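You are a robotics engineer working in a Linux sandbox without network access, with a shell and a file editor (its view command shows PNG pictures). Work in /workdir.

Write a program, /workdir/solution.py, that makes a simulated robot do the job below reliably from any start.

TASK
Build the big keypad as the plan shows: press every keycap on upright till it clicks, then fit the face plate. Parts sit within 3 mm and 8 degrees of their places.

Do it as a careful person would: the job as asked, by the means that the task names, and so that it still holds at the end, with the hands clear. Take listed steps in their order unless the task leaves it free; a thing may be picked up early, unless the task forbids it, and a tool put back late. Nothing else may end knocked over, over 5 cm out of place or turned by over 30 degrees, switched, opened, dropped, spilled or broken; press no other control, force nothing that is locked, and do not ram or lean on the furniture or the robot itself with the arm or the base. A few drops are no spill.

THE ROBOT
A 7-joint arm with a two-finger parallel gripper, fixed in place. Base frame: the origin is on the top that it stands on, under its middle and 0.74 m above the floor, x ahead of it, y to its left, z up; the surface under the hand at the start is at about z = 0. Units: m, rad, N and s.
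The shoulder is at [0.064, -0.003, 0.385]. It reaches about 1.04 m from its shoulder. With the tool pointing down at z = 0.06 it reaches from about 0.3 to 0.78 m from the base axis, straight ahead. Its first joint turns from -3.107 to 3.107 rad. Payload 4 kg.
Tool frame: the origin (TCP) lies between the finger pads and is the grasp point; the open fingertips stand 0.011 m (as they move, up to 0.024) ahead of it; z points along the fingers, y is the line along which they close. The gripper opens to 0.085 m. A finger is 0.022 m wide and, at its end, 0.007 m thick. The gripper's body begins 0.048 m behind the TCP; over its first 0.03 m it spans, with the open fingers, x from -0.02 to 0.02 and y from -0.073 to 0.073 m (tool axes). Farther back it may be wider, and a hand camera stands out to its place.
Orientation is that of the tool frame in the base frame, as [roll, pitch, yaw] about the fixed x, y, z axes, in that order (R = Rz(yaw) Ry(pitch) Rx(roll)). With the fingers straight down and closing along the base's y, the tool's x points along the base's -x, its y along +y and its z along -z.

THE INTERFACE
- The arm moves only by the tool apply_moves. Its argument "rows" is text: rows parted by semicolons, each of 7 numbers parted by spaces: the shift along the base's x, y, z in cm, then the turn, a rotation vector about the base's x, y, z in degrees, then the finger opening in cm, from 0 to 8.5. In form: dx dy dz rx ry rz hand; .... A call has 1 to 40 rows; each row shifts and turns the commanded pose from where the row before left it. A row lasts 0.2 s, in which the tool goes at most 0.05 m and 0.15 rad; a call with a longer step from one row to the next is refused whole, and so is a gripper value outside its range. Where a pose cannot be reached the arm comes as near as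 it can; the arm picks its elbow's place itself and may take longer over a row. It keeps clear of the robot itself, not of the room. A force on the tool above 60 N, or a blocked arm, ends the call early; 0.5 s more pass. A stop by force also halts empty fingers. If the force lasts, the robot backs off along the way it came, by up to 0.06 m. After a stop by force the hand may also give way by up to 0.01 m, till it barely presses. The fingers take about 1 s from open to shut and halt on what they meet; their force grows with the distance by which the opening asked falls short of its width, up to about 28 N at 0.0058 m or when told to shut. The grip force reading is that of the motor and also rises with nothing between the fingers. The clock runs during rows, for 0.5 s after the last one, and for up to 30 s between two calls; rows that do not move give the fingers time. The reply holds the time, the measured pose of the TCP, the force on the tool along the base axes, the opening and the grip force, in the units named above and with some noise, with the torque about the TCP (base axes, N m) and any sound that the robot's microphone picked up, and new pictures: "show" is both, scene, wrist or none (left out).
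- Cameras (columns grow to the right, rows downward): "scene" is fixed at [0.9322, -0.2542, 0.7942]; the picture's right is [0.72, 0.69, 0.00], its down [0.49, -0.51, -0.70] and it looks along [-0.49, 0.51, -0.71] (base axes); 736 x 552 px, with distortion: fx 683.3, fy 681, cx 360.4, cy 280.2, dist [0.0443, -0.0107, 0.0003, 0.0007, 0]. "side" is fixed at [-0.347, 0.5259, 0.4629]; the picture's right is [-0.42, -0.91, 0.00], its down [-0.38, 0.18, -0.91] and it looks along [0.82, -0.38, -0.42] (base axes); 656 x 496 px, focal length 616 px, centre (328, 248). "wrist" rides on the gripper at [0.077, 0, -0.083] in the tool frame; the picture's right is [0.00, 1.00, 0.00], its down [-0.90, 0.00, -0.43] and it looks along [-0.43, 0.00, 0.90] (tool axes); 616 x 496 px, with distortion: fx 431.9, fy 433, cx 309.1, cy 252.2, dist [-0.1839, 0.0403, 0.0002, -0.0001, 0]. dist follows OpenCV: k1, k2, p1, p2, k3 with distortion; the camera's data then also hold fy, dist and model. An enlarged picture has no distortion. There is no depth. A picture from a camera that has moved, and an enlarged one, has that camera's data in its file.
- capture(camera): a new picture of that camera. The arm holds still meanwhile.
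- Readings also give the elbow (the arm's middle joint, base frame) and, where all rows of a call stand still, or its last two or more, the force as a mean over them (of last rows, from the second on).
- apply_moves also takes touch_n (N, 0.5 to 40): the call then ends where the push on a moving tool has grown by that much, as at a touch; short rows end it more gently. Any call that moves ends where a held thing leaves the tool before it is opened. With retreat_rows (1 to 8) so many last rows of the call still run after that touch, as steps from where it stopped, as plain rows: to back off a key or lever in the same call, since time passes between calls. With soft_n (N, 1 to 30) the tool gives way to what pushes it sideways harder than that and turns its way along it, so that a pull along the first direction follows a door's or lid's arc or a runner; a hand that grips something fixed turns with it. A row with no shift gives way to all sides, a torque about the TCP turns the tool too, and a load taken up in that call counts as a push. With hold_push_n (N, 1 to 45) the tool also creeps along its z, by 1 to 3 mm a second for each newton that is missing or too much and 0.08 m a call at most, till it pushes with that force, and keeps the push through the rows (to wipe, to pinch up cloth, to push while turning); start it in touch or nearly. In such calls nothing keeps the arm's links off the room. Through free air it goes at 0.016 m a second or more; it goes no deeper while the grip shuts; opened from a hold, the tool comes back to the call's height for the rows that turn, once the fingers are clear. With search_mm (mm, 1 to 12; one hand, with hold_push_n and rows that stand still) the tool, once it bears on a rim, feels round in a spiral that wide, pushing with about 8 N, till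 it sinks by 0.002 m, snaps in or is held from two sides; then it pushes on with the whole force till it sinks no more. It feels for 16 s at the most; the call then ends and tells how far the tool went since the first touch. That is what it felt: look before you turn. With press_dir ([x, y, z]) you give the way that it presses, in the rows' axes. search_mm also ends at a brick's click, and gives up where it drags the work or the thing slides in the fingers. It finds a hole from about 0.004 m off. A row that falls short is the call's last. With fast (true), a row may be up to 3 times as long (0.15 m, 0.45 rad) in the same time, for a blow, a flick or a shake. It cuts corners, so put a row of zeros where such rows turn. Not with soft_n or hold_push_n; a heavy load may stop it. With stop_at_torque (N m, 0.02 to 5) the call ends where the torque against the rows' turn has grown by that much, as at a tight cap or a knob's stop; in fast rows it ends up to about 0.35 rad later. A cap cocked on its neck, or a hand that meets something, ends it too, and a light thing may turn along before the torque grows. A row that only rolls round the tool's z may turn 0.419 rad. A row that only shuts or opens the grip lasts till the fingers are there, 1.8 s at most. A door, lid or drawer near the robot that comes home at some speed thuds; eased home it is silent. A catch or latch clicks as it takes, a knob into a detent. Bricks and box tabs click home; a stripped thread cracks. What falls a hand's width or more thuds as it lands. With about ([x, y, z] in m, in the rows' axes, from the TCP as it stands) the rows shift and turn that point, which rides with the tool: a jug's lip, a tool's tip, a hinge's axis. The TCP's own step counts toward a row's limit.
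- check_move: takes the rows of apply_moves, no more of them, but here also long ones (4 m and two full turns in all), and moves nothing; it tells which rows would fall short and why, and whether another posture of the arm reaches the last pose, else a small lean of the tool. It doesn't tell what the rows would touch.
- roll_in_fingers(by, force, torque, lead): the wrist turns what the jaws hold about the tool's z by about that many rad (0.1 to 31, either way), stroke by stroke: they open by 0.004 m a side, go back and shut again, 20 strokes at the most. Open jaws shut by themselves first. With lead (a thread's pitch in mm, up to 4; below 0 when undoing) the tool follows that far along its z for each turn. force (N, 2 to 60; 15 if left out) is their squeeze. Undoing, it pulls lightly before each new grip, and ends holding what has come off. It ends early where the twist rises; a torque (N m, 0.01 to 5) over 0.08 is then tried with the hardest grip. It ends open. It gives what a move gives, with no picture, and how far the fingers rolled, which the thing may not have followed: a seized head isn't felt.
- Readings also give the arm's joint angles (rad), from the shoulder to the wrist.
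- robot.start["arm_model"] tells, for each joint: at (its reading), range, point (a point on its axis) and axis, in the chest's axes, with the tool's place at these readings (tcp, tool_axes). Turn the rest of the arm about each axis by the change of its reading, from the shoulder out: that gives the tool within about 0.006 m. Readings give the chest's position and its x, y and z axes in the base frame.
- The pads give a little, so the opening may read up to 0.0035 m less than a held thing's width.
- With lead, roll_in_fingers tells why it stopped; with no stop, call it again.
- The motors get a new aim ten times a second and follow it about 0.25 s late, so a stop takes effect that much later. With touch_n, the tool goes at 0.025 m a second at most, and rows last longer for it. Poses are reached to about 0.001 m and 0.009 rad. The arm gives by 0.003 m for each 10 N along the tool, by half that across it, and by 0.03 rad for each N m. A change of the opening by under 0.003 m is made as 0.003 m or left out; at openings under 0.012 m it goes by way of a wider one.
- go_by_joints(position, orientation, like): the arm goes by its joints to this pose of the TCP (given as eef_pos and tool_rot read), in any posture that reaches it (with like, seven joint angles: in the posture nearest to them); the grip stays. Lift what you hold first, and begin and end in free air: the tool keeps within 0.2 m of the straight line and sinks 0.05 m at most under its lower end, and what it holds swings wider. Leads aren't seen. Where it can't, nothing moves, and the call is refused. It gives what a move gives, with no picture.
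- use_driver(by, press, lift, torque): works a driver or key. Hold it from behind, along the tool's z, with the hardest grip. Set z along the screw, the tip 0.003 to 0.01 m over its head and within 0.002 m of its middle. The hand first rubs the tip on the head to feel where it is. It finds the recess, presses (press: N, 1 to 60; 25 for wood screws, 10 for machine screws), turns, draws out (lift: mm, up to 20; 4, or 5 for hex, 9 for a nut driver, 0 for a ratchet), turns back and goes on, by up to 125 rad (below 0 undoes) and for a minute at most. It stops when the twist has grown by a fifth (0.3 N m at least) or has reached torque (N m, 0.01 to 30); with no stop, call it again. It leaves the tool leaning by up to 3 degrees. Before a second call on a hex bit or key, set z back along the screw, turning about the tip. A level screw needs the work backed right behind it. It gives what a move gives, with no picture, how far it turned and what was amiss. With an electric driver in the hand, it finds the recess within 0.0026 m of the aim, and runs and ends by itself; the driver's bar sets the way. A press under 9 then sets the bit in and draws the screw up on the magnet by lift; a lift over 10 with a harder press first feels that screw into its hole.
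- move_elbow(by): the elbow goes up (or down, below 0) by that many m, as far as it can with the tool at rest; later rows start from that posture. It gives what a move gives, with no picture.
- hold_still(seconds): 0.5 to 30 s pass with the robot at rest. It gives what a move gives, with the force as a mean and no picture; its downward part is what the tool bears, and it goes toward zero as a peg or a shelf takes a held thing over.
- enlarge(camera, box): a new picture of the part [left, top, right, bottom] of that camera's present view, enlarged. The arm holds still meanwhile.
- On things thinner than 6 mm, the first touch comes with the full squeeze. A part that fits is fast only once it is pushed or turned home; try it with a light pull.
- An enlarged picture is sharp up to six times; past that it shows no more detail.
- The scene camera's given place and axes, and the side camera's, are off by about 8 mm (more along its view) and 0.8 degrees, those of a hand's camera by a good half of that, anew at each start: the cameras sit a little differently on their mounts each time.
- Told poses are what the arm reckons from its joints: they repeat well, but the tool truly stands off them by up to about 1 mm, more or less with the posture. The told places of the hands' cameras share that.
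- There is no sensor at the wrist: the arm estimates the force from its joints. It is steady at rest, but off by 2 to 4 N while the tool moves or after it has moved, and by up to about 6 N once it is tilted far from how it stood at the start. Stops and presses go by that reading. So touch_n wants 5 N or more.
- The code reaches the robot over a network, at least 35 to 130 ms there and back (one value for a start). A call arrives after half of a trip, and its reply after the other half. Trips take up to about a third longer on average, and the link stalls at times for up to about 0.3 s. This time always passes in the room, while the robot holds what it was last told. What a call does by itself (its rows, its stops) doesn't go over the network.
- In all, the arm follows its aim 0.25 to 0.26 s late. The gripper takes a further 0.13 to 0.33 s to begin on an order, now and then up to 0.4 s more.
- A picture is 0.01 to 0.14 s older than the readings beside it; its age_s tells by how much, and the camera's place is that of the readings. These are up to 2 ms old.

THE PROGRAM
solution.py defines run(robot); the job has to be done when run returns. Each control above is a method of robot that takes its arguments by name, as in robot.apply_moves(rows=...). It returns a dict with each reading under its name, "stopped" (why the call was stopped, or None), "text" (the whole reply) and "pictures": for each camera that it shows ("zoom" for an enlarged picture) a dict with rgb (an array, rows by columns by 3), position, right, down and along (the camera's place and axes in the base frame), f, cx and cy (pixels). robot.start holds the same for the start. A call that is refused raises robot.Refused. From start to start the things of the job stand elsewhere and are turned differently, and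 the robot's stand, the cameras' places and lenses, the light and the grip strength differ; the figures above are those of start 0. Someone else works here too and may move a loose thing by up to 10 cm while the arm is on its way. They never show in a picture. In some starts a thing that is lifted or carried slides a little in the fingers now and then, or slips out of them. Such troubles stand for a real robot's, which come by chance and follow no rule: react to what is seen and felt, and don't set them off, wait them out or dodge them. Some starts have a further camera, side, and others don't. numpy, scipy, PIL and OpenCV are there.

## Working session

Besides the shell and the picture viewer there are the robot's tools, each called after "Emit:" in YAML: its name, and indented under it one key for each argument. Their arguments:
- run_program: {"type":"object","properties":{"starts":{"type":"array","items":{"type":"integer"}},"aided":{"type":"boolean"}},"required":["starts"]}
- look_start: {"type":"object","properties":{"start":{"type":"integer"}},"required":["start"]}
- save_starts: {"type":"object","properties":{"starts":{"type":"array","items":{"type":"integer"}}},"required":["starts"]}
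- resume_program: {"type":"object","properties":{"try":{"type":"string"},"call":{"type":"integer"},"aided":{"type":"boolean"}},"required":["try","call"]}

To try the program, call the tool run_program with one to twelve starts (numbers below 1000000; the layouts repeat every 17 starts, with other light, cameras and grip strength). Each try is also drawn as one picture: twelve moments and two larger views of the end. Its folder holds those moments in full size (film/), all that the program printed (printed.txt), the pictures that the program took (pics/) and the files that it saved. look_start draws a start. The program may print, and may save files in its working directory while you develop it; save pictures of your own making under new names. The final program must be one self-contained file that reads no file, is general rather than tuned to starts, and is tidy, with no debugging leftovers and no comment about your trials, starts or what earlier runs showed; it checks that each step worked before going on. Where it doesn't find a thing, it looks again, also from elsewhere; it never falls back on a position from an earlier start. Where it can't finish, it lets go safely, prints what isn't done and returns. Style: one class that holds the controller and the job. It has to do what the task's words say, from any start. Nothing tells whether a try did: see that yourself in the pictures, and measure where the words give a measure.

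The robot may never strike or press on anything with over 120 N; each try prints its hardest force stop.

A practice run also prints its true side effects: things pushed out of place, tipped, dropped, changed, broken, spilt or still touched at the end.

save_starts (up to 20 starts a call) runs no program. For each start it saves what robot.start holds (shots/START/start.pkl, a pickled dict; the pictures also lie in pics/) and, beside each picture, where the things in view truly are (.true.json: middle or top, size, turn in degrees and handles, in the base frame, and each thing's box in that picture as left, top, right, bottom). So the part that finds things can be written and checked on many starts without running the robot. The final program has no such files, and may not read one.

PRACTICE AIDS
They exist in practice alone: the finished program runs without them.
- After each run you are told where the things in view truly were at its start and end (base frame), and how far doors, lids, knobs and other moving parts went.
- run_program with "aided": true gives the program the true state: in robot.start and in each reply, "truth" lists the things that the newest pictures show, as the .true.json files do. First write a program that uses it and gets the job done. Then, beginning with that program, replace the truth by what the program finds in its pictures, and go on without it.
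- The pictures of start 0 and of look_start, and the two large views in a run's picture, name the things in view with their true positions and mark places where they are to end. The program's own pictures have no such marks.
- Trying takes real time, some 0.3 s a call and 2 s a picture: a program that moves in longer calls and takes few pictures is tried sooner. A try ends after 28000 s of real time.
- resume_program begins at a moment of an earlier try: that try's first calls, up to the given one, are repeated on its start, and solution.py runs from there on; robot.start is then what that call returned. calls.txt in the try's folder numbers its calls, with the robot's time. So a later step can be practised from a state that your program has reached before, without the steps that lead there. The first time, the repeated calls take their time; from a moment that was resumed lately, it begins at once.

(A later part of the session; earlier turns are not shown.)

```bash
cd /workdir/dev; cat debug.py; sed -n 310,385p part1.py; cat lib.py sub.py odd.py calls.py
```

```text
# ======== development tracing ========
import time as _time, pickle as _pickle, traceback as _tb
_plain_run = run
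_out = []
_print = print
def print(*a): _out.append(' '.join(map(str, a)))
LIMIT = 3000
KEY_DROPS, PLATE_DROPS, STOP_AFTER = (), 0, False
def _fmt(v):
    if isinstance(v, np.ndarray) and v.shape == (4, 4):
        e = np.degrees(Rotation.from_matrix(v[:3, :3]).as_euler("ZYX"))
        return "<%.1f %.1f %.1f|%.1f %.1f %.1f>" % (*(v[:3, 3] * 1000), *e)
    if isinstance(v, SimpleNamespace):
        if hasattr(v, "grip"): return "plan(%s set %.0f w %.0f lee %.1f cost %.2f)" % (np.degrees(angles_of(v.part @ v.grip)).round().tolist(), np.degrees(getattr(v, "set_lean", 0)), v.width * 1e3, v.leeway * 1e3, v.cost)
        if hasattr(v, "name"): return "%s:%.2f%s" % (v.name, v.score, _fmt(v.pose))
        return "view"
    if isinstance(v, (list, tuple, set)): return "[" + " ".join(_fmt(x) for x in list(v)[:12]) + "]" if len(v) <= 12 else "[..%d]" % len(v)
    if isinstance(v, np.ndarray): return str(v.round(3).tolist()) if v.size < 8 else "arr"
    if isinstance(v, float): return "%.4g" % v
    if callable(v): return "fn"
    return str(v)
class _Proxy:
    def __init__(self, r): self._r = r; self.start = r.start; self.Refused = r.Refused; self.n = 0; self.log = []; self.t = 0; self.w = 0; self.carries = self.plates = self.keys = 0; self.armed = False; self.dropped = set(); self.rng = np.random.default_rng(int(np.asarray(r.start["pictures"]["wrist"]["rgb"], float).sum()))
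    def __getattr__(self, name):
        f = getattr(self._r, name)
        def call(**kw):
            drop = False
            if name == "apply_moves" and 0.02 < self.w < 0.027 and kw["rows"].endswith(" 0.0000") and PLATE_DROPS:
                rows = kw["rows"].split(";"); self.plates += 1
                if self.plates == 1: self.when = self.rng.choice([1, 2, 2, 2, 3, 3, 4])
                drop = self.plates == self.when
            if name == "apply_moves" and self.armed and len(kw["rows"].split(";")) > 4:
                self.armed = False; rows = kw["rows"].split(";")
                k = self.rng.integers(max(0, len(rows) - 11), len(rows) - 2)
                f(rows=";".join(rows[:k] + [r.rsplit(" ", 1)[0] + " 3.6" for r in rows[k:k + 3]]))
                rep = f(rows="0 0 0 0 0 0 3.6;0 0 0 0 0 0 3.6;0 0 0 0 0 0 0"); rep["stopped"] = "DROPPED"; self.w = 0; self.n += 1
                print("DROP key at row %d of %d" % (k, len(rows)), rep["eef_pos"])
                self.log.append((self.n, name, kw, {k: v for k, v in rep.items() if k != "pictures"}, {}))
                return rep
            if drop:
                k = self.rng.integers(0, len(rows))
                f(rows=";".join(rows[:k] + [r.rsplit(" ", 1)[0] + " 4.0" for r in rows[k:k + 3]])); kw = dict(rows="0 0 0 0 0 0 4;0 0 0 0 0 0 4;0 0 0 0 0 0 0")
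            try:
                rep = f(**kw)
                if drop: rep["stopped"] = "DROPPED"; print("DROP call %d at row %d of %d" % (self.when, k, len(rows)), rep["eef_pos"])
                self.w = rep.get("gripper_width", self.w)
            except self.Refused as e: print("EXC refused", name, str(e)[:150]); raise
            self.n += 1
            self.log.append((self.n, name, kw, {k: v for k, v in rep.items() if k != "pictures"}, {c: {k: v for k, v in p.items() if k != "rgb"} for c, p in rep.get("pictures", {}).items()}))
            if "time" in rep: self.t = rep["time"]
            if self.t > LIMIT: raise SystemError("time limit")
            if name == "check_move":
                if "would fall short" in rep: print("      #%d check: %s" % (self.n, rep["would fall short"][:150]))
            elif "eef_pos" in rep and (rep["stopped"] or "heard" in rep or "hold_push_n" in kw or name != "apply_moves"):
                print("      #%d %s %s pos %s F %s w %s heard %s went %s stop: %s" % (self.n, name, {k: v for k, v in kw.items() if k not in ("rows", "press_dir", "position", "orientation", "like")}, rep["eef_pos"], rep["wrist_force"], rep["gripper_width"], rep.get("heard"), rep.get("the tool went since the first touch"), str(rep["stopped"])[:110]))
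            return rep
        return call
def _trace(owner, name, P, depth=[0]):
    f = owner[name] if isinstance(owner, dict) else getattr(owner, name)
    def g(*a, **k):
        n0 = P.n; depth[0] += 1
        try: r = f(*a, **k)
        finally: depth[0] -= 1
        print("  " * depth[0] + "%s(%s) #%d-%d t%.0f -> %s" % (name, " ".join(_fmt(x) for x in a if not isinstance(x, KeypadBuilder)), n0, P.n, P.t, _fmt(r)))
        if name == "calibrate": print("  MOUNT", _fmt(a[0].mount), "BOARD", _fmt(a[0].board)); P.mount = a[0].mount; P.board = a[0].board
        if name == "track_board": print("      BOARD", _fmt(a[0].board))
        if name == "take_stock": print("  STOCK missing", [n for n in SEATS if n not in a[0].keys and n not in a[0].seated], "plate", a[0].plate is not None)
        return r
    if isinstance(owner, dict): owner[name] = g
    else: setattr(owner, name, g)
def run(robot):
    P = _Proxy(robot); P.mount = P.board = None; P.cases = []
    for n in "calibrate take_stock approach grasp put_down_here set_aside measure_held_key press_on pick_key check_keys look_at_plate hover_over_dowels slip_onto_dowels pick_plate lay_plate take_up_stance track_board find_board_again slip_onto_stem press_home turn_key recover carry".split():
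        if hasattr(KeypadBuilder, n): _trace(KeypadBuilder, n, P)
    for n in ("measure_key", "fit_plate", "see_tipped_key", "fit_block"): _trace(_plain_run.__globals__, n, P)
    _hover = KeypadBuilder.hover_over_stem
    def hover(self, key, held):
        if key.name not in P.dropped:
            P.dropped.add(key.name); P.armed = len(P.dropped) in KEY_DROPS
        return _hover(self, key, held)
    KeypadBuilder.hover_over_stem = hover
    _rec = KeypadBuilder.recover
    def rec(self, names, in_doubt):
        case = dict(name=names[0], n0=P.n, point=np.r_[self.last_seen[:2, 3], self.board[2, 3] + 0.008], board=self.board, blocks=self.blocks(), warmth=self.wood_warmth, keys={n: k.pose for n, k in self.keys.items()}, seated=set(self.seated), plate=self.plate)
        P.cases.append(case); r = _rec(self, names, in_doubt); case["n1"] = P.n
        return r
    KeypadBuilder.recover = rec
    if STOP_AFTER:
        _tb0 = KeypadBuilder.track_board
        def off(self, view):
            ok = _tb0(self, view); a = P.rng.uniform(0, 6.3); d = shift(STOP_AFTER * np.cos(a), STOP_AFTER * np.sin(a))
            if self.holds(0.0245) and not P.carries: P.carries = 1; self.board = d @ self.board; print("OFFSET", _fmt(d))
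            return ok
        KeypadBuilder.track_board = off
    try: _plain_run(P)
    except SystemError: print("LIMIT")
    except Exception: print("EXC", _tb.format_exc()[-900:])
    finally:
        _pickle.dump(dict(log=P.log, mount=P.mount, board=P.board, cases=P.cases), open("log.pkl", "wb")); open("trace.txt", "w").write("\n".join(_out) + "\n"); _print(_out[-1][-300:], "cpu %.0f t %.0f" % (_time.process_time(), P.t))
def fit_outlines(view, pose, outlines, axes, reaches):
    """Refine a pose by its edges.

    Also gives the edge points that bear it out, and their share of those in the picture.
    """
    for reach in reaches:
        trace = trace_outlines(view, pose, outlines, reach)
        if len(trace.edges) < 12:
            break

        def errors(amounts):
            misses = edge_errors(trace, view.camera, nudge(pose, amounts, axes))
            return np.r_[misses / (reach / 6), amounts / 0.02]

        pose = nudge(pose, robust_fit(errors, len(axes)), axes)
    confirmed = trace.edges[np.abs(edge_errors(trace, view.camera, pose)) < 0.0005]
    shown = sum(in_picture(view, project(view, apply(pose, edges[:, :3]))).sum() for edges, _ in outlines)
    return pose, confirmed, len(confirmed) / max(shown, 1)


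def match_pattern(view, plane, half, quality, pattern):
    """The pose in a plane, within half of its origin, at which a pattern of colour fits best."""
    step = 0.003
    points = grid(half + 0.14, step)
    colours, seen = sample(view, apply(plane, points), step)
    image = np.where(seen, quality(colours) / (colours.mean(-1) + 20), 0).astype(np.float32)
    image = np.where(seen, image - np.median(image[seen]), 0) if seen.any() else image
    patch = grid(0.14, step)
    best_score, best_pose = -np.inf, None
    for yaw in np.radians(np.arange(0, 360, 4)):
        template = pattern(apply(turn(z=-yaw), patch)).astype(np.float32)
        scores = cv2.matchTemplate(image, template - template.mean(), cv2.TM_CCORR)
        _, score, _, (column, row) = cv2.minMaxLoc(scores)
        if score > best_score:
            middle = points[row + len(patch) // 2, column + len(patch) // 2]
            best_score, best_pose = score, plane @ shift(*middle) @ turn(z=yaw)
    return best_pose


# ---------------------------------------------------------------- the board and the plate

def board_pattern(points, seated=()):
    """How green the board is, with some keycaps on it."""
    green = inside(points, CIRCUIT)
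    for name in seated:
        green &= ~inside(points - (*SEATS[name], 0), KEY_FACE)
    return np.where(green, 1.0, np.where(inside(points, BOARD_WOOD), -1.0, 0.0))


def facing(edges, eye):
    """How far an eye stands before the sides under some edges."""
    return np.sum((eye - edges[:, :3]) * edges[:, 3:], axis=1)


def board_outlines(view, board, seated=()):
    """The edges at which the camera sees the circuit board, the wood and the seated keycaps end."""
    eye = (inverse(board) @ view.camera)[:3, 3]

    def unhidden(edges):
        for name, depth in product(seated, (0, KEY_HEIGHT / 2, KEY_HEIGHT)):
            crossings = meet_plane(eye, edges[:, :3] - eye, SEATED_TOP - depth)
            edges = edges[~inside(crossings, (*SEATS[name], 0.017, 0.017))]
        return edges

    circuit, wood = outline(CIRCUIT, 0.004, 0.008), outline(BOARD_WOOD, 0.005, 0.03)
    circuit[facing(circuit, eye) > 0, 2] = wood[:, 2] = -CIRCUIT_THICKNESS
    outlines = [(unhidden(circuit), greenness), (unhidden(wood[facing(wood, eye) < 0]), redness)]
    for name in seated:
        face = outline(KEY_FACE, 0.005, 0.004) + (*SEATS[name], SEATED_TOP, 0, 0, 0)
        outlines.append((face[facing(face, eye) < 0], brightness))
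    return [(edges, quality) for edges, quality in outlines if len(edges)]


def fit_board(view, board, reaches, axes, seated, least_share=0.5):
    """Refine the board's pose; None unless enough of its long and short edges bear it out."""
    board, confirmed, share = fit_outlines(view, board, board_outlines(view, board, seated), axes, reaches)
import sys, json, pickle, glob, os
sys.path.insert(0,'/workdir/dev')
from main import *
import main
from PIL import Image
def fmt(v):
    if v is None: return 'None'
    e=np.degrees(Rotation.from_matrix(v[:3,:3]).as_euler("ZYX"))
    return "<%.1f %.1f %.1f|%.1f %.1f %.1f>"%(*(v[:3,3]*1000),*e)
def pose_of(s):
    a=[float(x) for x in s.strip('<>').replace('|',' ').split()]
    p=shift(*(np.array(a[:3])/1000)); p[:3,:3]=Rotation.from_euler("ZYX",a[3:],degrees=True).as_matrix(); return p
def tool_of(rep):
    t=shift(*rep['eef_pos']); t[:3,:3]=Rotation.from_euler('xyz',rep['tool_rot']).as_matrix(); return t
class Run:
    def __init__(s,name):
        s.dir=sorted(glob.glob('/workdir/runs/%s*'%name.rstrip('/')),key=len)[0]
        d=pickle.load(open(s.dir+'/log.pkl','rb')); s.log=d['log']; s.mount=d['mount']; s.board=d['board']; s.cases=d.get('cases',[])
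        files=sorted([f for f in glob.glob(s.dir+'/pics/*.png') if not os.path.basename(f).startswith('000_')],key=lambda f:int(os.path.basename(f).split('_')[0]))
        calls=[(e[0],c,p) for e in s.log for c,p in e[4].items()]
        s.pics={}
        if len(files)==len(calls):
            for f,(n,c,p) in zip(files,calls): s.pics[n]=(f,c,p)
        else:
            js=[(f,json.load(open(f[:-3]+'json'))) for f in files]; i=0
            for n,c,p in calls:
                if i<len(js) and js[i][0].endswith(c+'.png') and np.allclose(js[i][1]['position'],p['position'],atol=2e-4): s.pics[n]=(js[i][0],c,p); i+=1
    def view(s,n,mount=True):
        f,c,p=s.pics[n]
        return make_view(dict(p,rgb=np.array(Image.open(f).convert('RGB'))), s.mount if (mount and c in('wrist','zoom')) else None)
    def tool(s,n):
        for e in reversed(s.log[:n]):
            if 'eef_pos' in e[3]: return tool_of(e[3])
    def rep(s,n): return s.log[n-1][3]
def draw(view,pts,col=(0,255,255),img=None,r=1):
    if img is None: img=view.blurred[0].astype(np.uint8).copy()
    for u,v in project(view,pts):
        if abs(u)<5000 and abs(v)<5000: cv2.circle(img,(int(u*16),int(v*16)),r*16,col,-1,cv2.LINE_AA,4)
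    return img
def save(imgs,cols=3,w=500,path='/workdir/view/m.png'):
    h=max(int(i.shape[0]*w/i.shape[1]) for i in imgs); rows=(len(imgs)+cols-1)//cols
    out=np.zeros((rows*h,cols*w,3),np.uint8)
    for k,i in enumerate(imgs):
        j=cv2.resize(i,(w,int(i.shape[0]*w/i.shape[1])),interpolation=cv2.INTER_AREA)
        out[k//cols*h:k//cols*h+j.shape[0],k%cols*w:k%cols*w+w]=j
    Image.fromarray(out).save(path)
def sub(path, old, new, count=1):
    s=open(path).read(); assert s.count(old)>=1,(path,old); open(path,'w').write(s.replace(old,new,count))
def between(path, first, last, new):
    s=open(path).read(); a=s.index(first); b=s.index(last,a); open(path,'w').write(s[:a]+new+s[b:])
from lib import *
import re
for d in sorted(glob.glob('/workdir/runs/%s_*'%sys.argv[1])):
    if not os.path.exists(d+'/trace.txt'): continue
    T=open(d+'/trace.txt').read().splitlines(); L=pickle.load(open(d+'/log.pkl','rb'))['log']; ev=[]; last=None; slides=[]
    for l in T:
        s=l.strip(); m=re.match(r'(\w+)\((\w+)?.*\) #(\d+)-(\d+) t(\d+) -> (.*)',s)
        if not m:
            if s.startswith(('EXC','LIMIT','Not done','DROP')): ev.append(s[:80] if s[0]!='D' else 'DROP'+s[s.index('['):].replace(' ',''))
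            continue
        f,a,n0,n1,t,r=m.groups()
        if f in('put_down_here','set_aside','find_board_again') or (f=='take_up_stance' and int(n0)>5): ev.append('%s#%s'%(f,n0))
        elif r in('None','False') and f not in('take_stock','take_up_stance','fit_plate','pick_key'): ev.append('%s(%s)#%s'%(f,a or '',n0))
        if f=='measure_held_key' and r!='None':
            P=re.findall(r'<[^>]*>',s); e=inverse(pose_of(P[-2]))@pose_of(P[-1]); dd=np.linalg.norm(e[:3,3]); an=np.degrees(np.linalg.norm(difference(np.eye(4),e)[1]))
            if dd>0.0018 or an>3: slides.append('%s#%s:%.1fmm/%.0f'%(a,n0,dd*1e3,an))
    heard=[(e[0],e[3]['heard']) for e in L if e[3].get('heard') and e[3]['heard']!='snap']
    stops=[(e[0],e[3]['stopped'][:70]) for e in L if e[3].get('stopped') and 'touch_n' not in e[2]]
    print(os.path.basename(d)[4:],'snaps',sum('snap' in str(e[3].get('heard')) for e in L),'looks',sum(l.startswith('take_stock') for l in T),*ev,'| slides',*slides,'|',*heard,*stops)
from lib import *
R=Run(sys.argv[1]); a,b=map(int,sys.argv[2:4])
for n,name,kw,rep,_ in R.log[a-1:b]:
    if 'eef_pos' not in rep or name in('capture','enlarge'): print(n,name,str(rep.get('would fall short',''))[:100]); continue
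    T=tool_of(rep); w=apply(T,(0,0,-0.3095)); e=np.array(rep['elbow'])
    print(n,name[:5],len(kw.get('rows','').split(';')),'t%.1f'%rep['time'],'E',e.round(3),'W',w.round(3),fmt(T),'w',rep['gripper_width'],'F',rep['finger_force'],rep['wrist_force'] if len(sys.argv)>4 else '',rep['joint angles'] if len(sys.argv)>5 else '',rep.get('heard') or '',str(rep['stopped'] or '')[11:75])
```

Emit:
run_program:
  starts: [0,1,13,5]
  aided: true

```text
start 0: the program ran to its end; ended at 1016 s after 683 calls; force stops 0; side effects: none; picture: runs/025_start0/film.png
truly, at the start (base frame, m): face plate middle [0.712, 0.33, 0.018], turned 0.0 degrees; number keycap middle [0.09, 0.239, 0.012], turned 8.0 degrees; clear keycap middle [0.15, 0.239, 0.012], turned -5.0 degrees; number keycap middle [0.21, 0.239, 0.012], turned 84.0 degrees; number keycap middle [0.27, 0.239, 0.012], turned -12.0 degrees; number keycap middle [0.09, 0.311, 0.012], turned -6.0 degrees; number keycap middle [0.15, 0.311, 0.012], turned -88.0 degrees; confirm keycap middle [0.21, 0.311, 0.012], turned 4.0 degrees; number keycap middle [0.27, 0.311, 0.012], turned 14.0 degrees; number keycap middle [0.621, 0.195, 0.012], turned -7.0 degrees; number keycap middle [0.681, 0.194, 0.012], turned 6.0 degrees; cancel keycap middle [0.741, 0.194, 0.012], turned -3.0 degrees; number keycap middle [0.801, 0.193, 0.012], turned 93.0 degrees; keypad plan middle [0.439, 0.555, 0.133], turned 0.0 degrees; switch board middle [0.45, 0.27, 0.029], turned 0.0 degrees; small keycap tray middle [0.18, 0.275, 0.006], turned 0.0 degrees
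truly, at the end (base frame, m): face plate middle [0.45, 0.269, 0.052], turned 0.0 degrees; number keycap middle [0.387, 0.207, 0.042], turned 0.0 degrees; clear keycap middle [0.513, 0.249, 0.042], turned 0.0 degrees; number keycap middle [0.429, 0.291, 0.042], turned 0.0 degrees; number keycap middle [0.471, 0.207, 0.042], turned 0.0 degrees; number keycap middle [0.387, 0.249, 0.042], turned 0.0 degrees; number keycap middle [0.387, 0.291, 0.042], turned -1.0 degrees; confirm keycap middle [0.513, 0.207, 0.042], turned 1.0 degrees; number keycap middle [0.471, 0.249, 0.042], turned 0.0 degrees; number keycap middle [0.471, 0.291, 0.042], turned 0.0 degrees; number keycap middle [0.429, 0.207, 0.042], turned 0.0 degrees; cancel keycap middle [0.513, 0.291, 0.042], turned 0.0 degrees; number keycap middle [0.429, 0.249, 0.042], turned 0.0 degrees; switch board middle [0.45, 0.269, 0.029], turned 0.0 degrees; small keycap tray middle [0.18, 0.275, 0.006], turned 0.0 degrees; keypad plan middle [0.439, 0.555, 0.133], turned 0.0 degrees
The keypad is built. cpu 139 t 1016

start 1: the program ran to its end; ended at 1408 s after 874 calls; force stops 0; side effects: none; picture: runs/025_start1/film.png
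truly, at the start (base frame, m): face plate middle [0.328, -0.67, 0.018], turned -89.0 degrees; number keycap middle [0.239, -0.04, 0.012], turned -82.0 degrees; clear keycap middle [0.239, -0.1, 0.012], turned -95.0 degrees; number keycap middle [0.239, -0.16, 0.012], turned -6.0 degrees; number keycap middle [0.239, -0.22, 0.012], turned -102.0 degrees; number keycap middle [0.311, -0.04, 0.012], turned -96.0 degrees; number keycap middle [0.311, -0.1, 0.012], turned -178.0 degrees; confirm keycap middle [0.311, -0.16, 0.012], turned -86.0 degrees; number keycap middle [0.311, -0.22, 0.012], turned -76.0 degrees; number keycap middle [0.19, -0.583, 0.012], turned -96.0 degrees; number keycap middle [0.191, -0.643, 0.012], turned -83.0 degrees; cancel keycap middle [0.192, -0.703, 0.012], turned -92.0 degrees; number keycap middle [0.194, -0.763, 0.012], turned 4.0 degrees
truly, at the end (base frame, m): face plate middle [0.328, -0.67, 0.018], turned -89.0 degrees; number keycap middle [0.208, -0.336, 0.042], turned -90.0 degrees; clear keycap middle [0.25, -0.462, 0.042], turned -90.0 degrees; number keycap middle [0.292, -0.379, 0.042], turned -90.0 degrees; number keycap middle [0.208, -0.42, 0.042], turned -90.0 degrees; number keycap middle [0.25, -0.336, 0.042], turned -90.0 degrees; number keycap middle [0.292, -0.337, 0.042], turned -91.0 degrees; confirm keycap middle [0.208, -0.462, 0.042], turned -90.0 degrees; number keycap middle [0.25, -0.42, 0.042], turned -90.0 degrees; number keycap middle [0.292, -0.421, 0.042], turned -90.0 degrees; number keycap middle [0.214, -0.494, 0.035], turned -91.0 degrees; cancel keycap middle [0.292, -0.463, 0.042], turned -90.0 degrees; number keycap middle [0.25, -0.378, 0.042], turned -90.0 degrees; switch board middle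 [0.27, -0.4, 0.029], turned -90.0 degrees; large keycap tray middle [0.294, -0.671, 0.006], turned -89.0 degrees; keypad plan middle [0.558, -0.387, 0.133], turned -90.0 degrees
Not done: keycaps not pressed on: 8; face plate not fitted. cpu 271 t 1408

start 13: the program ran to its end; ended at 1359 s after 903 calls; force stops 0; side effects: none; picture: runs/025_start13/film.png
truly, at the start (base frame, m): face plate middle [0.759, 0.347, 0.018], turned 0.0 degrees; number keycap middle [0.14, 0.239, 0.012], turned 8.0 degrees; clear keycap middle [0.2, 0.239, 0.012], turned -5.0 degrees; number keycap middle [0.26, 0.239, 0.012], turned 84.0 degrees; number keycap middle [0.32, 0.239, 0.012], turned -12.0 degrees; number keycap middle [0.14, 0.311, 0.012], turned -6.0 degrees; number keycap middle [0.2, 0.311, 0.012], turned -88.0 degrees; confirm keycap middle [0.26, 0.311, 0.012], turned 4.0 degrees; number keycap middle [0.32, 0.311, 0.012], turned 14.0 degrees; number keycap middle [0.668, 0.211, 0.012], turned -7.0 degrees; number keycap middle [0.907, 0.198, 0.008], turned -97.0 degrees; cancel keycap middle [0.788, 0.21, 0.012], turned -3.0 degrees; number keycap middle [0.744, 0.101, 0.008], turned -87.0 degrees; switch board middle [0.5, 0.27, 0.029], turned 0.0 degrees; keypad plan middle [0.5, 0.57, 0.133], turned 0.0 degrees; small keycap tray middle [0.23, 0.275, 0.006], turned 0.0 degrees
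truly, at the end (base frame, m): face plate middle [0.759, 0.347, 0.018], turned 0.0 degrees; number keycap middle [0.437, 0.208, 0.042], turned 0.0 degrees; clear keycap middle [0.563, 0.25, 0.042], turned 0.0 degrees; number keycap middle [0.479, 0.292, 0.042], turned 0.0 degrees; number keycap middle [0.521, 0.208, 0.042], turned 0.0 degrees; number keycap middle [0.437, 0.25, 0.042], turned 0.0 degrees; number keycap middle [0.437, 0.292, 0.042], turned 0.0 degrees; confirm keycap middle [0.563, 0.208, 0.042], turned 0.0 degrees; number keycap middle [0.521, 0.25, 0.042], turned 0.0 degrees; number keycap middle [0.521, 0.292, 0.042], turned 0.0 degrees; number keycap middle [0.479, 0.208, 0.042], turned 0.0 degrees; cancel keycap middle [0.563, 0.292, 0.042], turned 0.0 degrees; number keycap middle [0.598, 0.214, 0.035], turned 0.0 degrees; switch board middle [0.5, 0.27, 0.029], turned 0.0 degrees; small keycap tray middle [0.23, 0.275, 0.006], turned 0.0 degrees; large keycap tray middle [0.759, 0.313, 0.006], turned 0.0 degrees
Not done: keycaps not pressed on: 5; face plate not fitted. cpu 199 t 1359

start 5: the program ran to its end; ended at 1973 s after 1349 calls; force stops 0; side effects: none; picture: runs/025_start5/film.png
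truly, at the start (base frame, m): face plate middle [0.72, 0.339, 0.018], turned 0.0 degrees; number keycap middle [0.09, 0.239, 0.012], turned 8.0 degrees; clear keycap middle [0.15, 0.239, 0.012], turned -5.0 degrees; number keycap middle [0.21, 0.239, 0.012], turned 84.0 degrees; number keycap middle [0.27, 0.239, 0.012], turned -12.0 degrees; number keycap middle [0.09, 0.311, 0.012], turned -6.0 degrees; number keycap middle [0.15, 0.311, 0.012], turned -88.0 degrees; confirm keycap middle [0.21, 0.311, 0.012], turned 4.0 degrees; number keycap middle [0.27, 0.311, 0.012], turned 14.0 degrees; number keycap middle [0.63, 0.203, 0.012], turned -7.0 degrees; number keycap middle [0.69, 0.203, 0.012], turned 6.0 degrees; cancel keycap middle [0.75, 0.203, 0.012], turned -3.0 degrees; number keycap middle [0.877, 0.267, 0.008], turned -173.0 degrees; switch board middle [0.45, 0.27, 0.029], turned 0.0 degrees; keypad plan middle [0.451, 0.563, 0.133], turned 0.0 degrees; small keycap tray middle [0.18, 0.275, 0.006], turned 0.0 degrees
truly, at the end (base frame, m): face plate middle [0.72, 0.339, 0.018], turned 0.0 degrees; number keycap middle [0.53, 0.097, 0.038], turned 69.0 degrees; clear keycap middle [0.511, 0.244, 0.042], turned 0.0 degrees; number keycap middle [0.427, 0.285, 0.042], turned 0.0 degrees; number keycap middle [0.53, 0.097, 0.008], turned 69.0 degrees; number keycap middle [0.385, 0.243, 0.042], turned 1.0 degrees; number keycap middle [0.385, 0.285, 0.042], turned 0.0 degrees; confirm keycap middle [0.511, 0.202, 0.042], turned 0.0 degrees; number keycap middle [0.469, 0.243, 0.042], turned 0.0 degrees; number keycap middle [0.469, 0.285, 0.042], turned 0.0 degrees; number keycap middle [0.45, 0.029, 0.008], turned 3.0 degrees; cancel keycap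 middle [0.53, 0.099, 0.023], turned 69.0 degrees; number keycap middle [0.427, 0.243, 0.042], turned 0.0 degrees; switch board middle [0.448, 0.263, 0.029], turned 0.0 degrees; small keycap tray middle [0.18, 0.275, 0.006], turned 0.0 degrees; keypad plan middle [0.451, 0.563, 0.133], turned 0.0 degrees
Not done: keycaps not pressed on: Cancel, 7, 9; face plate not fitted. cpu 314 t 1973
```

```bash
cd /workdir/dev; ls ../runs | tail -6; for s in 0 1 13 5; do echo "=== $s"; grep -E "DROP key|^ *recover|turn_key|see_tipped_key|set_aside|EXC|LIMIT" ../runs/025_start$s/trace.txt | grep -v "stop:" | cut -c1-190 | sed 's/\[view[^]]*\] \[arr[^]]*\]//' ; done | head -150
```

```text
024_start3
024_start7
025_start0
025_start1
025_start13
025_start5
=== 0
DROP key at row 3 of 9 [0.4354, 0.2222, 0.0972]
  set_aside(<0.1 0.0 13.3|90.1 0.0 -179.9>) #39-41 t69 -> None
recover([9] False) #45-48 t76 -> False
DROP key at row 6 of 12 [0.4807, 0.2352, 0.098]
  set_aside(<0.1 0.0 12.8|90.4 0.1 179.8>) #82-84 t137 -> None
recover([Confirm] False) #87-90 t142 -> False
DROP key at row 0 of 9 [0.3358, 0.3045, 0.098]
  set_aside(<-0.6 0.0 13.4|89.7 0.2 179.9>) #126-128 t203 -> None
recover([6] False) #131-134 t209 -> False
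  see_tipped_key( [0.506, 0.214, 0.037] [Cancel]) #159-159 t253 -> None
recover([Cancel] False) #137-159 t253 -> False
DROP key at row 1 of 11 [0.1974, 0.3216, 0.0967]
  set_aside(<-0.2 0.0 13.2|90.3 0.4 -179.9>) #202-204 t323 -> None
recover([4] False) #207-210 t330 -> False
DROP key at row 5 of 15 [0.3296, 0.2842, 0.0974]
  set_aside(<-0.2 0.0 13.1|0.2 -0.1 180.0>) #219-221 t350 -> None
  see_tipped_key( [0.329, 0.284, 0.037] [2]) #246-246 t382 -> None
recover([2] False) #224-246 t382 -> False
DROP key at row 3 of 8 [0.4707, 0.2927, 0.099]
  set_aside(<-0.7 0.0 14.2|90.1 -0.2 179.6>) #258-260 t409 -> None
recover([3] False) #263-266 t414 -> False
DROP key at row 4 of 10 [0.5449, 0.2848, 0.0976]
  set_aside(<-0.1 0.0 12.8|90.3 -0.2 -179.8>) #301-303 t472 -> None
recover([Cancel] False) #306-309 t478 -> False
DROP key at row 5 of 10 [0.4295, 0.2075, 0.0969]
  set_aside(<-0.1 0.0 12.4|90.2 0.1 -179.7>) #342-344 t533 -> None
recover([8] False) #347-350 t538 -> False
    set_aside(<-0.2 0.0 20.4|0.0 0.0 -180.0>) #385-394 t608 -> None
  turn_key(<288.1 276.8 17.0|50.3 -0.6 -17.5>) #377-394 t608 -> None
recover([2] False) #394-397 t610 -> False
DROP key at row 1 of 11 [0.1899, 0.2703, 0.0978]
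  set_aside(<-0.1 0.0 14.1|89.7 -0.1 -174.8>) #430-432 t666 -> None
recover([7] False) #435-438 t673 -> False
DROP key at row 6 of 13 [0.4337, 0.2781, 0.0981]
  set_aside(<-0.0 0.0 13.9|-0.3 4.6 179.9>) #447-449 t693 -> None
recover([Clear] False) #452-455 t697 -> False
DROP key at row 19 of 23 [0.4287, 0.2532, 0.0991]
  set_aside(<0.4 0.0 14.8|89.5 -0.1 -169.8>) #505-507 t783 -> None
  see_tipped_key( [0.429, 0.251, 0.037] [5]) #532-532 t819 -> <438.9 250.5 45.2|0.7 38.8 2.1>
    set_aside(<0.5 0.0 26.8|0.0 -10.0 -180.0>) #538-547 t846 -> None
  turn_key(<438.9 250.5 45.2|0.7 38.8 2.1>) #532-547 t846 -> None
recover([5] False) #510-547 t846 -> True
recover([5] False) #547-551 t850 -> False
DROP key at row 16 of 21 [0.3861, 0.2918, 0.0975]
  set_aside(<-0.5 0.0 13.0|89.9 -0.1 -179.7>) #584-586 t904 -> None
recover([1] False) #589-592 t909 -> False
=== 1
DROP key at row 3 of 12 [0.2937, -0.3281, 0.097]
  set_aside(<-0.4 0.0 12.7|90.1 -0.2 180.0>) #38-40 t70 -> None
  see_tipped_key( [0.293, -0.328, 0.037] [Confirm]) #66-66 t108 -> <309.0 -286.6 13.4|77.7 87.6 168.5>
  turn_key(<309.0 -286.6 13.4|77.7 87.6 168.5>) #66-73 t124 -> None
recover([Confirm] False) #44-73 t124 -> True
  see_tipped_key( [0.309, -0.287, 0.037] [Confirm]) #95-95 t158 -> <308.6 -286.3 15.2|-161.2 85.6 -71.1>
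    set_aside(<4.0 0.0 21.3|-0.0 -55.0 180.0>) #101-122 t201 -> None
  turn_key(<308.6 -286.3 15.2|-161.2 85.6 -71.1>) #95-122 t201 -> None
recover([Confirm] False) #73-122 t201 -> True
recover([Confirm] False) #122-126 t206 -> False
DROP key at row 0 of 9 [0.242, -0.2851, 0.097]
  set_aside(<0.1 0.0 12.7|90.4 -0.2 -179.9>) #135-137 t232 -> None
recover([9] False) #140-143 t238 -> False
DROP key at row 0 of 9 [0.307, -0.2865, 0.097]
  set_aside(<-0.3 0.0 12.8|90.0 0.3 -179.7>) #169-171 t286 -> None
recover([6] False) #174-177 t291 -> False
DROP key at row 2 of 9 [0.2678, -0.4772, 0.0978]
  set_aside(<-0.6 0.0 13.0|90.1 0.0 179.8>) #228-230 t377 -> None
recover([3] False) #233-236 t383 -> False
DROP key at row 4 of 11 [0.2128, -0.4433, 0.0976]
  set_aside(<-0.0 0.0 13.1|0.2 -0.1 -180.0>) #247-249 t410 -> None
recover([8] False) #252-255 t414 -> False
recover([8] False) #263-266 t437 -> False
recover([8] False) #273-276 t456 -> False
DROP key at row 1 of 10 [0.2504, -0.6023, 0.0973]
  set_aside(<0.2 0.0 12.6|89.9 0.1 -179.9>) #285-287 t482 -> None
recover([Cancel] False) #290-293 t489 -> False
DROP key at row 9 of 19 [0.3196, -0.2579, 0.0975]
  set_aside(<-0.6 0.0 13.5|179.8 0.1 179.6>) #326-328 t547 -> None
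recover([1] False) #331-334 t555 -> False
DROP key at row 8 of 12 [0.2515, -0.3367, 0.0988]
  set_aside(<-0.3 0.0 14.5|90.1 -0.2 -175.1>) #367-369 t613 -> None
recover([4] False) #372-375 t618 -> False
DROP key at row 5 of 15 [0.2904, -0.2831, 0.099]
  set_aside(<-0.3 0.0 14.8|0.2 10.1 -179.9>) #403-405 t670 -> None
recover([2] False) #408-411 t675 -> False
    set_aside(<0.3 0.0 20.4|0.0 10.0 -180.0>) #421-430 t712 -> None
  turn_key(<282.8 -250.6 19.1|-43.3 -13.2 -13.8>) #414-430 t712 -> None
recover([2] False) #430-433 t714 -> False
DROP key at row 3 of 12 [0.276, -0.2158, 0.0988]
  set_aside(<0.1 0.0 15.2|90.0 -0.1 -165.2>) #491-493 t808 -> None
recover([7] False) #496-499 t813 -> False
recover([8] False) #532-535 t866 -> False
DROP key at row 3 of 13 [0.3055, -0.2649, 0.0997]
  set_aside(<0.1 0.0 16.0|90.0 0.0 -165.0>) #544-546 t891 -> None
recover([Clear] False) #550-553 t900 -> False
DROP key at row 16 of 23 [0.257, -0.4149, 0.0984]
  set_aside(<-0.7 0.0 14.7|-90.1 0.0 -169.9>) #587-589 t960 -> None
recover([5] False) #593-596 t967 -> False
  see_tipped_key( [0.214, -0.494, 0.037] [8]) #644-644 t1036 -> None
recover([8] True) #622-644 t1036 -> False
  see_tipped_key( [0.214, -0.494, 0.037] [8]) #678-678 t1088 -> None
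recover([8] True) #656-678 t1088 -> False
  see_tipped_key( [0.214, -0.494, 0.037] [8]) #712-712 t1143 -> None
recover([8] True) #690-712 t1143 -> False
  see_tipped_key( [0.214, -0.494, 0.037] [8]) #745-745 t1205 -> None
recover([8] True) #723-745 t1205 -> False
  see_tipped_key( [0.214, -0.494, 0.037] [8]) #779-779 t1264 -> None
recover([8] True) #757-779 t1264 -> False
  see_tipped_key( [0.214, -0.494, 0.037] [8]) #813-813 t1325 -> None
recover([8] True) #791-813 t1325 -> False
  see_tipped_key( [0.214, -0.494, 0.037] [8]) #848-848 t1382 -> None
recover([8] True) #826-848 t1382 -> False
=== 13
DROP key at row 3 of 13 [0.3683, 0.2852, 0.0974]
  set_aside(<-0.2 0.0 13.0|89.9 0.0 179.9>) #48-50 t76 -> None
recover([Clear] False) #53-57 t82 -> False
DROP key at row 3 of 9 [0.4884, 0.2195, 0.0968]
  set_aside(<-0.2 0.0 12.7|89.6 0.4 179.8>) #91-93 t137 -> None
recover([9] False) #96-99 t142 -> False
recover([Confirm] False) #134-137 t200 -> False
DROP key at row 2 of 12 [0.4069, 0.3147, 0.0973]
  set_aside(<0.3 0.0 12.5|90.2 0.0 -180.0>) #146-148 t220 -> None
recover([Confirm] False) #151-154 t225 -> False
DROP key at row 5 of 11 [0.4014, 0.2718, 0.0974]
  set_aside(<-0.0 0.0 12.7|90.0 0.3 179.9>) #163-165 t247 -> None
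  see_tipped_key( [0.401, 0.272, 0.038] [4]) #191-191 t280 -> <345.8 299.0 19.6|-9.2 47.0 -4.2>
  turn_key(<345.8 299.0 19.6|-9.2 47.0 -4.2>) #191-198 t294 -> None
recover([4] False) #168-198 t294 -> True
  see_tipped_key( [0.346, 0.299, 0.038] [4]) #221-221 t325 -> <345.4 299.8 21.3|-3.7 52.3 2.4>
    set_aside(<-1.1 0.0 30.3|-0.0 -40.0 180.0>) #227-237 t353 -> None
  turn_key(<345.4 299.8 21.3|-3.7 52.3 2.4>) #221-237 t353 -> None
recover([4] False) #198-237 t353 -> True
recover([4] False) #237-240 t355 -> False
DROP key at row 8 of 15 [0.4403, 0.2886, 0.0981]
  set_aside(<-0.1 0.0 13.1|0.1 -0.3 -179.9>) #249-251 t379 -> None
recover([2] False) #254-257 t382 -> False
DROP key at row 10 of 19 [0.5492, 0.2274, 0.0987]
  set_aside(<-0.0 0.0 13.8|89.7 0.1 -179.8>) #290-292 t436 -> None
  see_tipped_key( [0.549, 0.227, 0.038] [5]) #317-317 t468 -> <576.2 212.9 44.3|-82.0 70.7 105.2>
  turn_key(<576.2 212.9 44.3|-82.0 70.7 105.2>) #317-324 t486 -> None
recover([5] False) #295-324 t486 -> True
recover([5] False) #324-327 t490 -> False
recover([5] False) #330-333 t502 -> False
recover([5] False) #336-339 t512 -> False
  see_tipped_key( [0.581, 0.217, 0.038] [5]) #364-364 t547 -> <574.3 214.8 41.4|-60.9 56.0 -63.6>
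  turn_key(<574.3 214.8 41.4|-60.9 56.0 -63.6>) #364-368 t559 -> None
recover([5] True) #342-368 t559 -> True
  see_tipped_key( [0.574, 0.215, 0.038] [5]) #391-391 t588 -> <574.3 214.9 41.1|-62.2 53.4 -63.1>
  turn_key(<574.3 214.9 41.1|-62.2 53.4 -63.1>) #391-395 t600 -> None
recover([5] True) #368-395 t600 -> True
  see_tipped_key( [0.574, 0.215, 0.038] [5]) #417-417 t628 -> <578.4 212.6 37.0|88.9 30.4 40.2>
```

```bash
cd /workdir/dev; grep -n -E "\(8[:) ]|\[8\]|approach|grasp|stop:|check:" ../runs/025_start1/trace.txt | awk -F'#' '{split($2,a,"-"); n=a[1]+0; if ((n>=247 && n<=283)||(n>=520&&n<=540)||(n>=620&&n<=660)) print}' | cut -c1-220 | head -60
```

```text
164:recover([8] False) #252-255 t414 -> False
165:  approach([..144]) #255-257 t426 -> plan([-2.0, 15.0, -0.0] set 0 w 28 lee 6.0 cost 1.36)
167:      #260 apply_moves {'touch_n': 6} pos [0.2104, -0.4946, 0.0745] F [0.4, -1.3, 0.7] w 0.0382 heard None went None stop: stopped in row 4: the force on the tool changed by as much as was asked; the commanded pose n
168:      #261 apply_moves {'touch_n': 6} pos [0.2103, -0.4946, 0.0745] F [0.6, -1.7, -0.2] w 0.0382 heard None went None stop: stopped in row 3: the force on the tool changed by as much as was asked; the commanded pose 
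169:  grasp(plan([-2.0, 15.0, -0.0] set 0 w 28 lee 6.0 cost 1.36) <214.4 -494.5 44.8|-91.8 0.0 0.0>) #258-263 t433 -> None
170:pick_key(8:0.09<214.4 -494.5 44.8|-91.8 0.0 0.0>) #255-263 t433 -> None
173:recover([8] False) #263-266 t437 -> False
174:  approach([..144]) #266-268 t447 -> plan([-92.0, -0.0, -0.0] set 0 w 28 lee 6.0 cost 1.34)
176:  grasp(plan([-92.0, -0.0, -0.0] set 0 w 28 lee 6.0 cost 1.34) <213.9 -494.5 44.5|-91.8 0.0 0.0>) #269-273 t453 -> None
177:pick_key(8:0.09<213.9 -494.5 44.5|-91.8 0.0 0.0>) #266-273 t453 -> None
180:recover([8] False) #273-276 t456 -> False
181:  approach([..82]) #276-278 t469 -> plan([-2.0, -0.0, -0.0] set 0 w 28 lee 6.0 cost 0.10)
183:  grasp(plan([-2.0, -0.0, -0.0] set 0 w 28 lee 6.0 cost 0.10) <193.3 -703.5 20.8|-92.3 0.0 0.0>) #279-283 t477 -> <0.2 0.0 12.6|89.9 0.1 -179.9>
359:      #522 apply_moves {'touch_n': 11} pos [0.2087, -0.3364, 0.0749] F [0.5, -1.6, 0.8] w 0.0 heard None went None stop: stopped in row 8: the force on the tool changed by as much as was asked; the commanded pose now
360:      #523 apply_moves {'hold_push_n': 28} pos [0.2087, -0.3365, 0.0733] F [-2.9, 2.8, 27.6] w 0.0 heard snap went None stop: None
363:  approach([..144]) #524-526 t854 -> plan([-2.0, -0.0, -0.0] set 0 w 28 lee 2.5 cost 2.29)
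365:      #529 apply_moves {'touch_n': 6} pos [0.2144, -0.4951, 0.0726] F [0.6, -1.3, 1.0] w 0.0378 heard None went None stop: stopped in row 4: the force on the tool changed by as much as was asked; the commanded pose n
366:      #530 apply_moves {'touch_n': 6} pos [0.2145, -0.4948, 0.0726] F [1.2, -2.0, 1.6] w 0.0378 heard None went None stop: stopped in row 3: the force on the tool changed by as much as was asked; the commanded pose n
367:  grasp(plan([-2.0, -0.0, -0.0] set 0 w 28 lee 2.5 cost 2.29) <214.4 -494.4 44.5|-91.8 0.0 0.0>) #527-532 t862 -> None
368:pick_key(8:0.09<214.4 -494.4 44.5|-91.8 0.0 0.0>) #524-532 t862 -> None
371:recover([8] False) #532-535 t866 -> False
372:  approach([..56]) #535-537 t878 -> plan([-5.0, -15.0, -0.0] set 0 w 28 lee 6.0 cost 0.31)
374:  grasp(plan([-5.0, -15.0, -0.0] set 0 w 28 lee 6.0 cost 0.31) <241.3 -99.2 20.2|-94.8 0.0 0.0>) #538-542 t885 -> <0.1 0.0 16.0|90.0 0.0 -165.0>
435:      #620 apply_moves {'touch_n': 6} pos [0.214, -0.4977, 0.0795] F [1.0, -1.5, 1.1] w 0.0382 heard None went None stop: stopped in row 2: the force on the tool changed by as much as was asked; the commanded pose no
440:  see_tipped_key([view view view view view view view] [arr arr arr arr arr arr arr] [0.214, -0.494, 0.037] [8]) #644-644 t1036 -> None
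441:recover([8] True) #622-644 t1036 -> False
444:  approach([..144]) #647-649 t1051 -> plan([-92.0, 10.0, -0.0] set 0 w 28 lee 6.0 cost 3.44)
446:      #654 apply_moves {'touch_n': 6} pos [0.2153, -0.4918, 0.0802] F [1.3, 1.6, 2.9] w 0.0386 heard None went None stop: stopped in row 2: the force on the tool changed by as much as was asked; the commanded pose no
447:  grasp(plan([-92.0, 10.0, -0.0] set 0 w 28 lee 6.0 cost 3.44) <213.9 -494.6 44.6|-91.8 0.0 0.0>) #650-656 t1059 -> None
448:pick_key(8:0.08<213.9 -494.6 44.6|-91.8 0.0 0.0>) #647-656 t1059 -> None
451:recover([8] True) #656-678 t1088 -> False
```

```bash
cd /workdir/dev; grep -E "DROP key|^ *recover|turn_key|see_tipped_key|set_aside|EXC|LIMIT|pick_key.*None|press_on.*False" ../runs/025_start5/trace.txt | grep -v "stop:" | cut -c1-150 | sed 's/\[view[^]]*\] \[arr[^]]*\]//' | head -120
```

```text
DROP key at row 6 of 9 [0.4717, 0.2068, 0.097]
  set_aside(<0.2 0.0 13.1|90.0 -0.2 -180.0>) #41-43 t67 -> None
press_on(9:0.10<270.8 238.5 21.4|-12.2 0.0 0.0> <0.2 0.0 13.1|90.0 -0.2 -180.0>) #39-46 t71 -> False
  see_tipped_key( [0.472, 0.207, 0.037] [9]) #68-68 t98 -> <491.2 206.4 42.6|8.2 88.
    set_aside(<0.1 0.0 20.7|-0.0 -55.0 180.0>) #74-95 t138 -> None
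  turn_key(<491.2 206.4 42.6|8.2 88.5 11.0>) #68-95 t138 -> None
recover([9] False) #46-95 t138 -> True
recover([9] False) #95-99 t143 -> False
DROP key at row 9 of 12 [0.5131, 0.207, 0.0975]
  set_aside(<-0.5 0.0 13.2|90.2 -0.1 -179.9>) #108-110 t167 -> None
press_on(Confirm:0.09<210.7 310.7 21.3|3.9 0.0 0.0> <-0.5 0.0 13.2|90.2 -0.1 -179.9>) #106-113 t170 -> False
  see_tipped_key( [0.513, 0.206, 0.037] [Confirm]) #135-135 t198 -> <498.2 211.6 43.
    set_aside(<-0.2 0.0 20.9|0.0 25.0 180.0>) #141-150 t226 -> None
  turn_key(<498.2 211.6 43.1|177.6 25.2 -2.6>) #135-150 t226 -> None
recover([Confirm] False) #113-150 t226 -> True
recover([Confirm] False) #150-153 t229 -> False
DROP key at row 3 of 9 [0.4381, 0.2673, 0.0973]
  set_aside(<0.0 0.0 12.9|89.6 0.2 180.0>) #162-164 t253 -> None
press_on(6:0.10<270.8 310.6 21.3|13.8 0.0 0.0> <0.0 0.0 12.9|89.6 0.2 180.0>) #160-168 t257 -> False
  see_tipped_key( [0.438, 0.267, 0.037] [6]) #190-190 t285 -> <374.2 290.5 44.7|-164
    set_aside(<-0.4 0.0 20.3|0.0 35.0 180.0>) #196-203 t312 -> None
  turn_key(<374.2 290.5 44.7|-164.4 34.7 0.9>) #190-203 t312 -> None
recover([6] False) #168-203 t312 -> True
recover([6] False) #203-207 t316 -> False
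DROP key at row 3 of 11 [0.2749, 0.3052, 0.0981]
  set_aside(<0.5 0.0 13.6|89.9 0.0 179.7>) #216-218 t338 -> None
press_on(4:0.10<90.5 310.3 21.2|-6.0 0.0 0.0> <0.5 0.0 13.6|89.9 0.0 179.7>) #214-221 t341 -> False
recover([4] False) #221-224 t343 -> False
DROP key at row 4 of 15 [0.3122, 0.2795, 0.0977]
  set_aside(<0.3 0.0 13.6|0.3 0.3 179.9>) #252-254 t390 -> None
press_on(2:0.10<210.9 238.7 21.3|83.9 0.0 0.0> <0.3 0.0 13.6|0.3 0.3 179.9>) #250-257 t392 -> False
recover([2] False) #257-260 t394 -> False
DROP key at row 3 of 8 [0.4706, 0.2902, 0.0972]
  set_aside(<0.2 0.0 13.3|90.3 -0.2 -179.9>) #270-272 t416 -> None
press_on(3:0.09<630.6 201.9 21.4|-6.9 0.0 0.0> <0.2 0.0 13.3|90.3 -0.2 -179.9>) #268-275 t419 -> False
recover([3] False) #275-278 t421 -> False
DROP key at row 5 of 10 [0.5139, 0.2904, 0.0975]
  set_aside(<-0.2 0.0 12.8|89.7 -0.0 -179.9>) #311-313 t476 -> None
press_on(Cancel:0.06<750.1 202.6 21.3|-3.1 0.0 0.0> <-0.2 0.0 12.8|89.7 -0.0 -179.9>) #309-316 t479 -> False
  see_tipped_key( [0.514, 0.29, 0.037] [Cancel]) #338-338 t507 -> <579.0 286.0 16.0|
    set_aside(<-0.2 0.0 21.2|-0.0 -50.0 180.0>) #344-355 t538 -> None
  turn_key(<579.0 286.0 16.0|-162.4 21.6 -177.0>) #338-355 t538 -> None
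recover([Cancel] False) #316-355 t538 -> True
  see_tipped_key( [0.61, 0.099, 0.037] [Cancel]) #377-377 t566 -> <612.3 99.7 31.3|3
    set_aside(<-0.0 0.0 20.6|-0.0 -55.0 180.0>) #383-398 t600 -> None
  turn_key(<612.3 99.7 31.3|30.0 80.2 17.8>) #377-398 t600 -> None
recover([Cancel] False) #355-398 t600 -> True
  see_tipped_key( [0.531, 0.099, 0.037] [Cancel]) #420-420 t629 -> None
recover([Cancel] False) #398-420 t629 -> False
pick_key(Confirm:0.08<610.5 98.8 17.2|11.9 0.0 0.0>) #492-501 t759 -> None
  see_tipped_key( [0.61, 0.099, 0.037] [Cancel Confirm]) #523-523 t786 -> None
recover([Cancel Confirm] True) #501-523 t786 -> False
pick_key(9:0.10<529.4 97.2 15.8|68.2 0.0 0.0>) #613-616 t914 -> None
  see_tipped_key( [0.529, 0.097, 0.037] [9]) #638-638 t943 -> None
recover([9] False) #616-638 t943 -> False
  see_tipped_key( [0.471, 0.248, 0.037] [9]) #757-757 t1118 -> None
recover([9] True) #735-757 t1118 -> False
DROP key at row 2 of 10 [0.5387, 0.2158, 0.0972]
  set_aside(<-0.1 0.0 12.7|89.9 -0.1 179.7>) #839-841 t1247 -> None
press_on(8:0.09<690.2 202.6 21.2|5.9 0.0 0.0> <-0.1 0.0 12.7|89.9 -0.1 179.7>) #837-844 t1250 -> False
recover([8] False) #844-847 t1252 -> False
DROP key at row 15 of 19 [0.3868, 0.2906, 0.0981]
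  set_aside(<-0.4 0.0 13.6|179.8 0.2 -180.0>) #904-906 t1335 -> None
press_on(1:0.09<150.7 310.9 21.0|-88.1 0.0 0.0> <-0.4 0.0 13.6|179.8 0.2 -180.0>) #902-910 t1342 -> False
recover([1] False) #910-913 t1343 -> False
DROP key at row 8 of 11 [0.3873, 0.2078, 0.0984]
  set_aside(<-0.6 0.0 14.2|90.4 -0.1 -175.0>) #946-948 t1396 -> None
press_on(7:0.09<90.5 239.1 21.2|7.9 0.0 0.0> <-0.6 0.0 14.2|90.4 -0.1 -175.0>) #944-951 t1399 -> False
  see_tipped_key( [0.387, 0.206, 0.037] [7]) #973-973 t1426 -> <406.4 204.6 42.7|0.2
    set_aside(<0.3 0.0 20.8|-0.0 -55.0 180.0>) #979-992 t1459 -> None
  turn_key(<406.4 204.6 42.7|0.2 89.8 -0.1>) #973-992 t1459 -> None
recover([7] False) #951-992 t1459 -> True
  see_tipped_key( [0.53, 0.098, 0.037] [7]) #1015-1015 t1490 -> <530.3 97.7 60.0|-50
    set_aside(<-0.3 0.0 20.5|0.0 35.0 180.0>) #1021-1030 t1524 -> None
  turn_key(<530.3 97.7 60.0|-50.1 86.6 59.2>) #1015-1030 t1524 -> None
recover([7] False) #992-1030 t1524 -> True
  see_tipped_key( [0.449, 0.028, 0.037] [7]) #1054-1054 t1554 -> None
recover([7] False) #1030-1054 t1554 -> False
DROP key at row 7 of 13 [0.4723, 0.2675, 0.0977]
  set_aside(<-0.7 0.0 13.7|89.9 -0.1 -174.9>) #1135-1137 t1687 -> None
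press_on(Clear:0.17<150.8 238.8 21.2|-5.1 0.0 0.0> <-0.7 0.0 13.7|89.9 -0.1 -174.9>) #1133-1140 t1690 -> False
  see_tipped_key( [0.472, 0.266, 0.037] [Clear 7]) #1162-1162 t1716 -> <317.7 282.9 
    set_aside(<-0.6 0.0 20.9|-0.0 -20.0 180.0>) #1168-1178 t1746 -> None
  turn_key(<317.7 282.9 17.0|15.5 26.3 8.7>) #1162-1178 t1746 -> None
recover([Clear 7] True) #1140-1178 t1746 -> True
  see_tipped_key( [0.449, 0.093, 0.037] [Clear 7]) #1200-1200 t1772 -> None
recover([Clear 7] True) #1178-1200 t1772 -> False
DROP key at row 15 of 25 [0.5218, 0.2647, 0.1003]
  set_aside(<-2.7 0.0 16.3|-179.7 30.2 180.0>) #1308-1310 t1934 -> None
press_on(5:0.10<876.4 266.5 17.1|-172.6 0.0 0.0> <-2.7 0.0 16.3|-179.7 30.2 180.0>) #1306-1313 t1940 -> False
recover([5] False) #1313-1316 t1942 -> False
```

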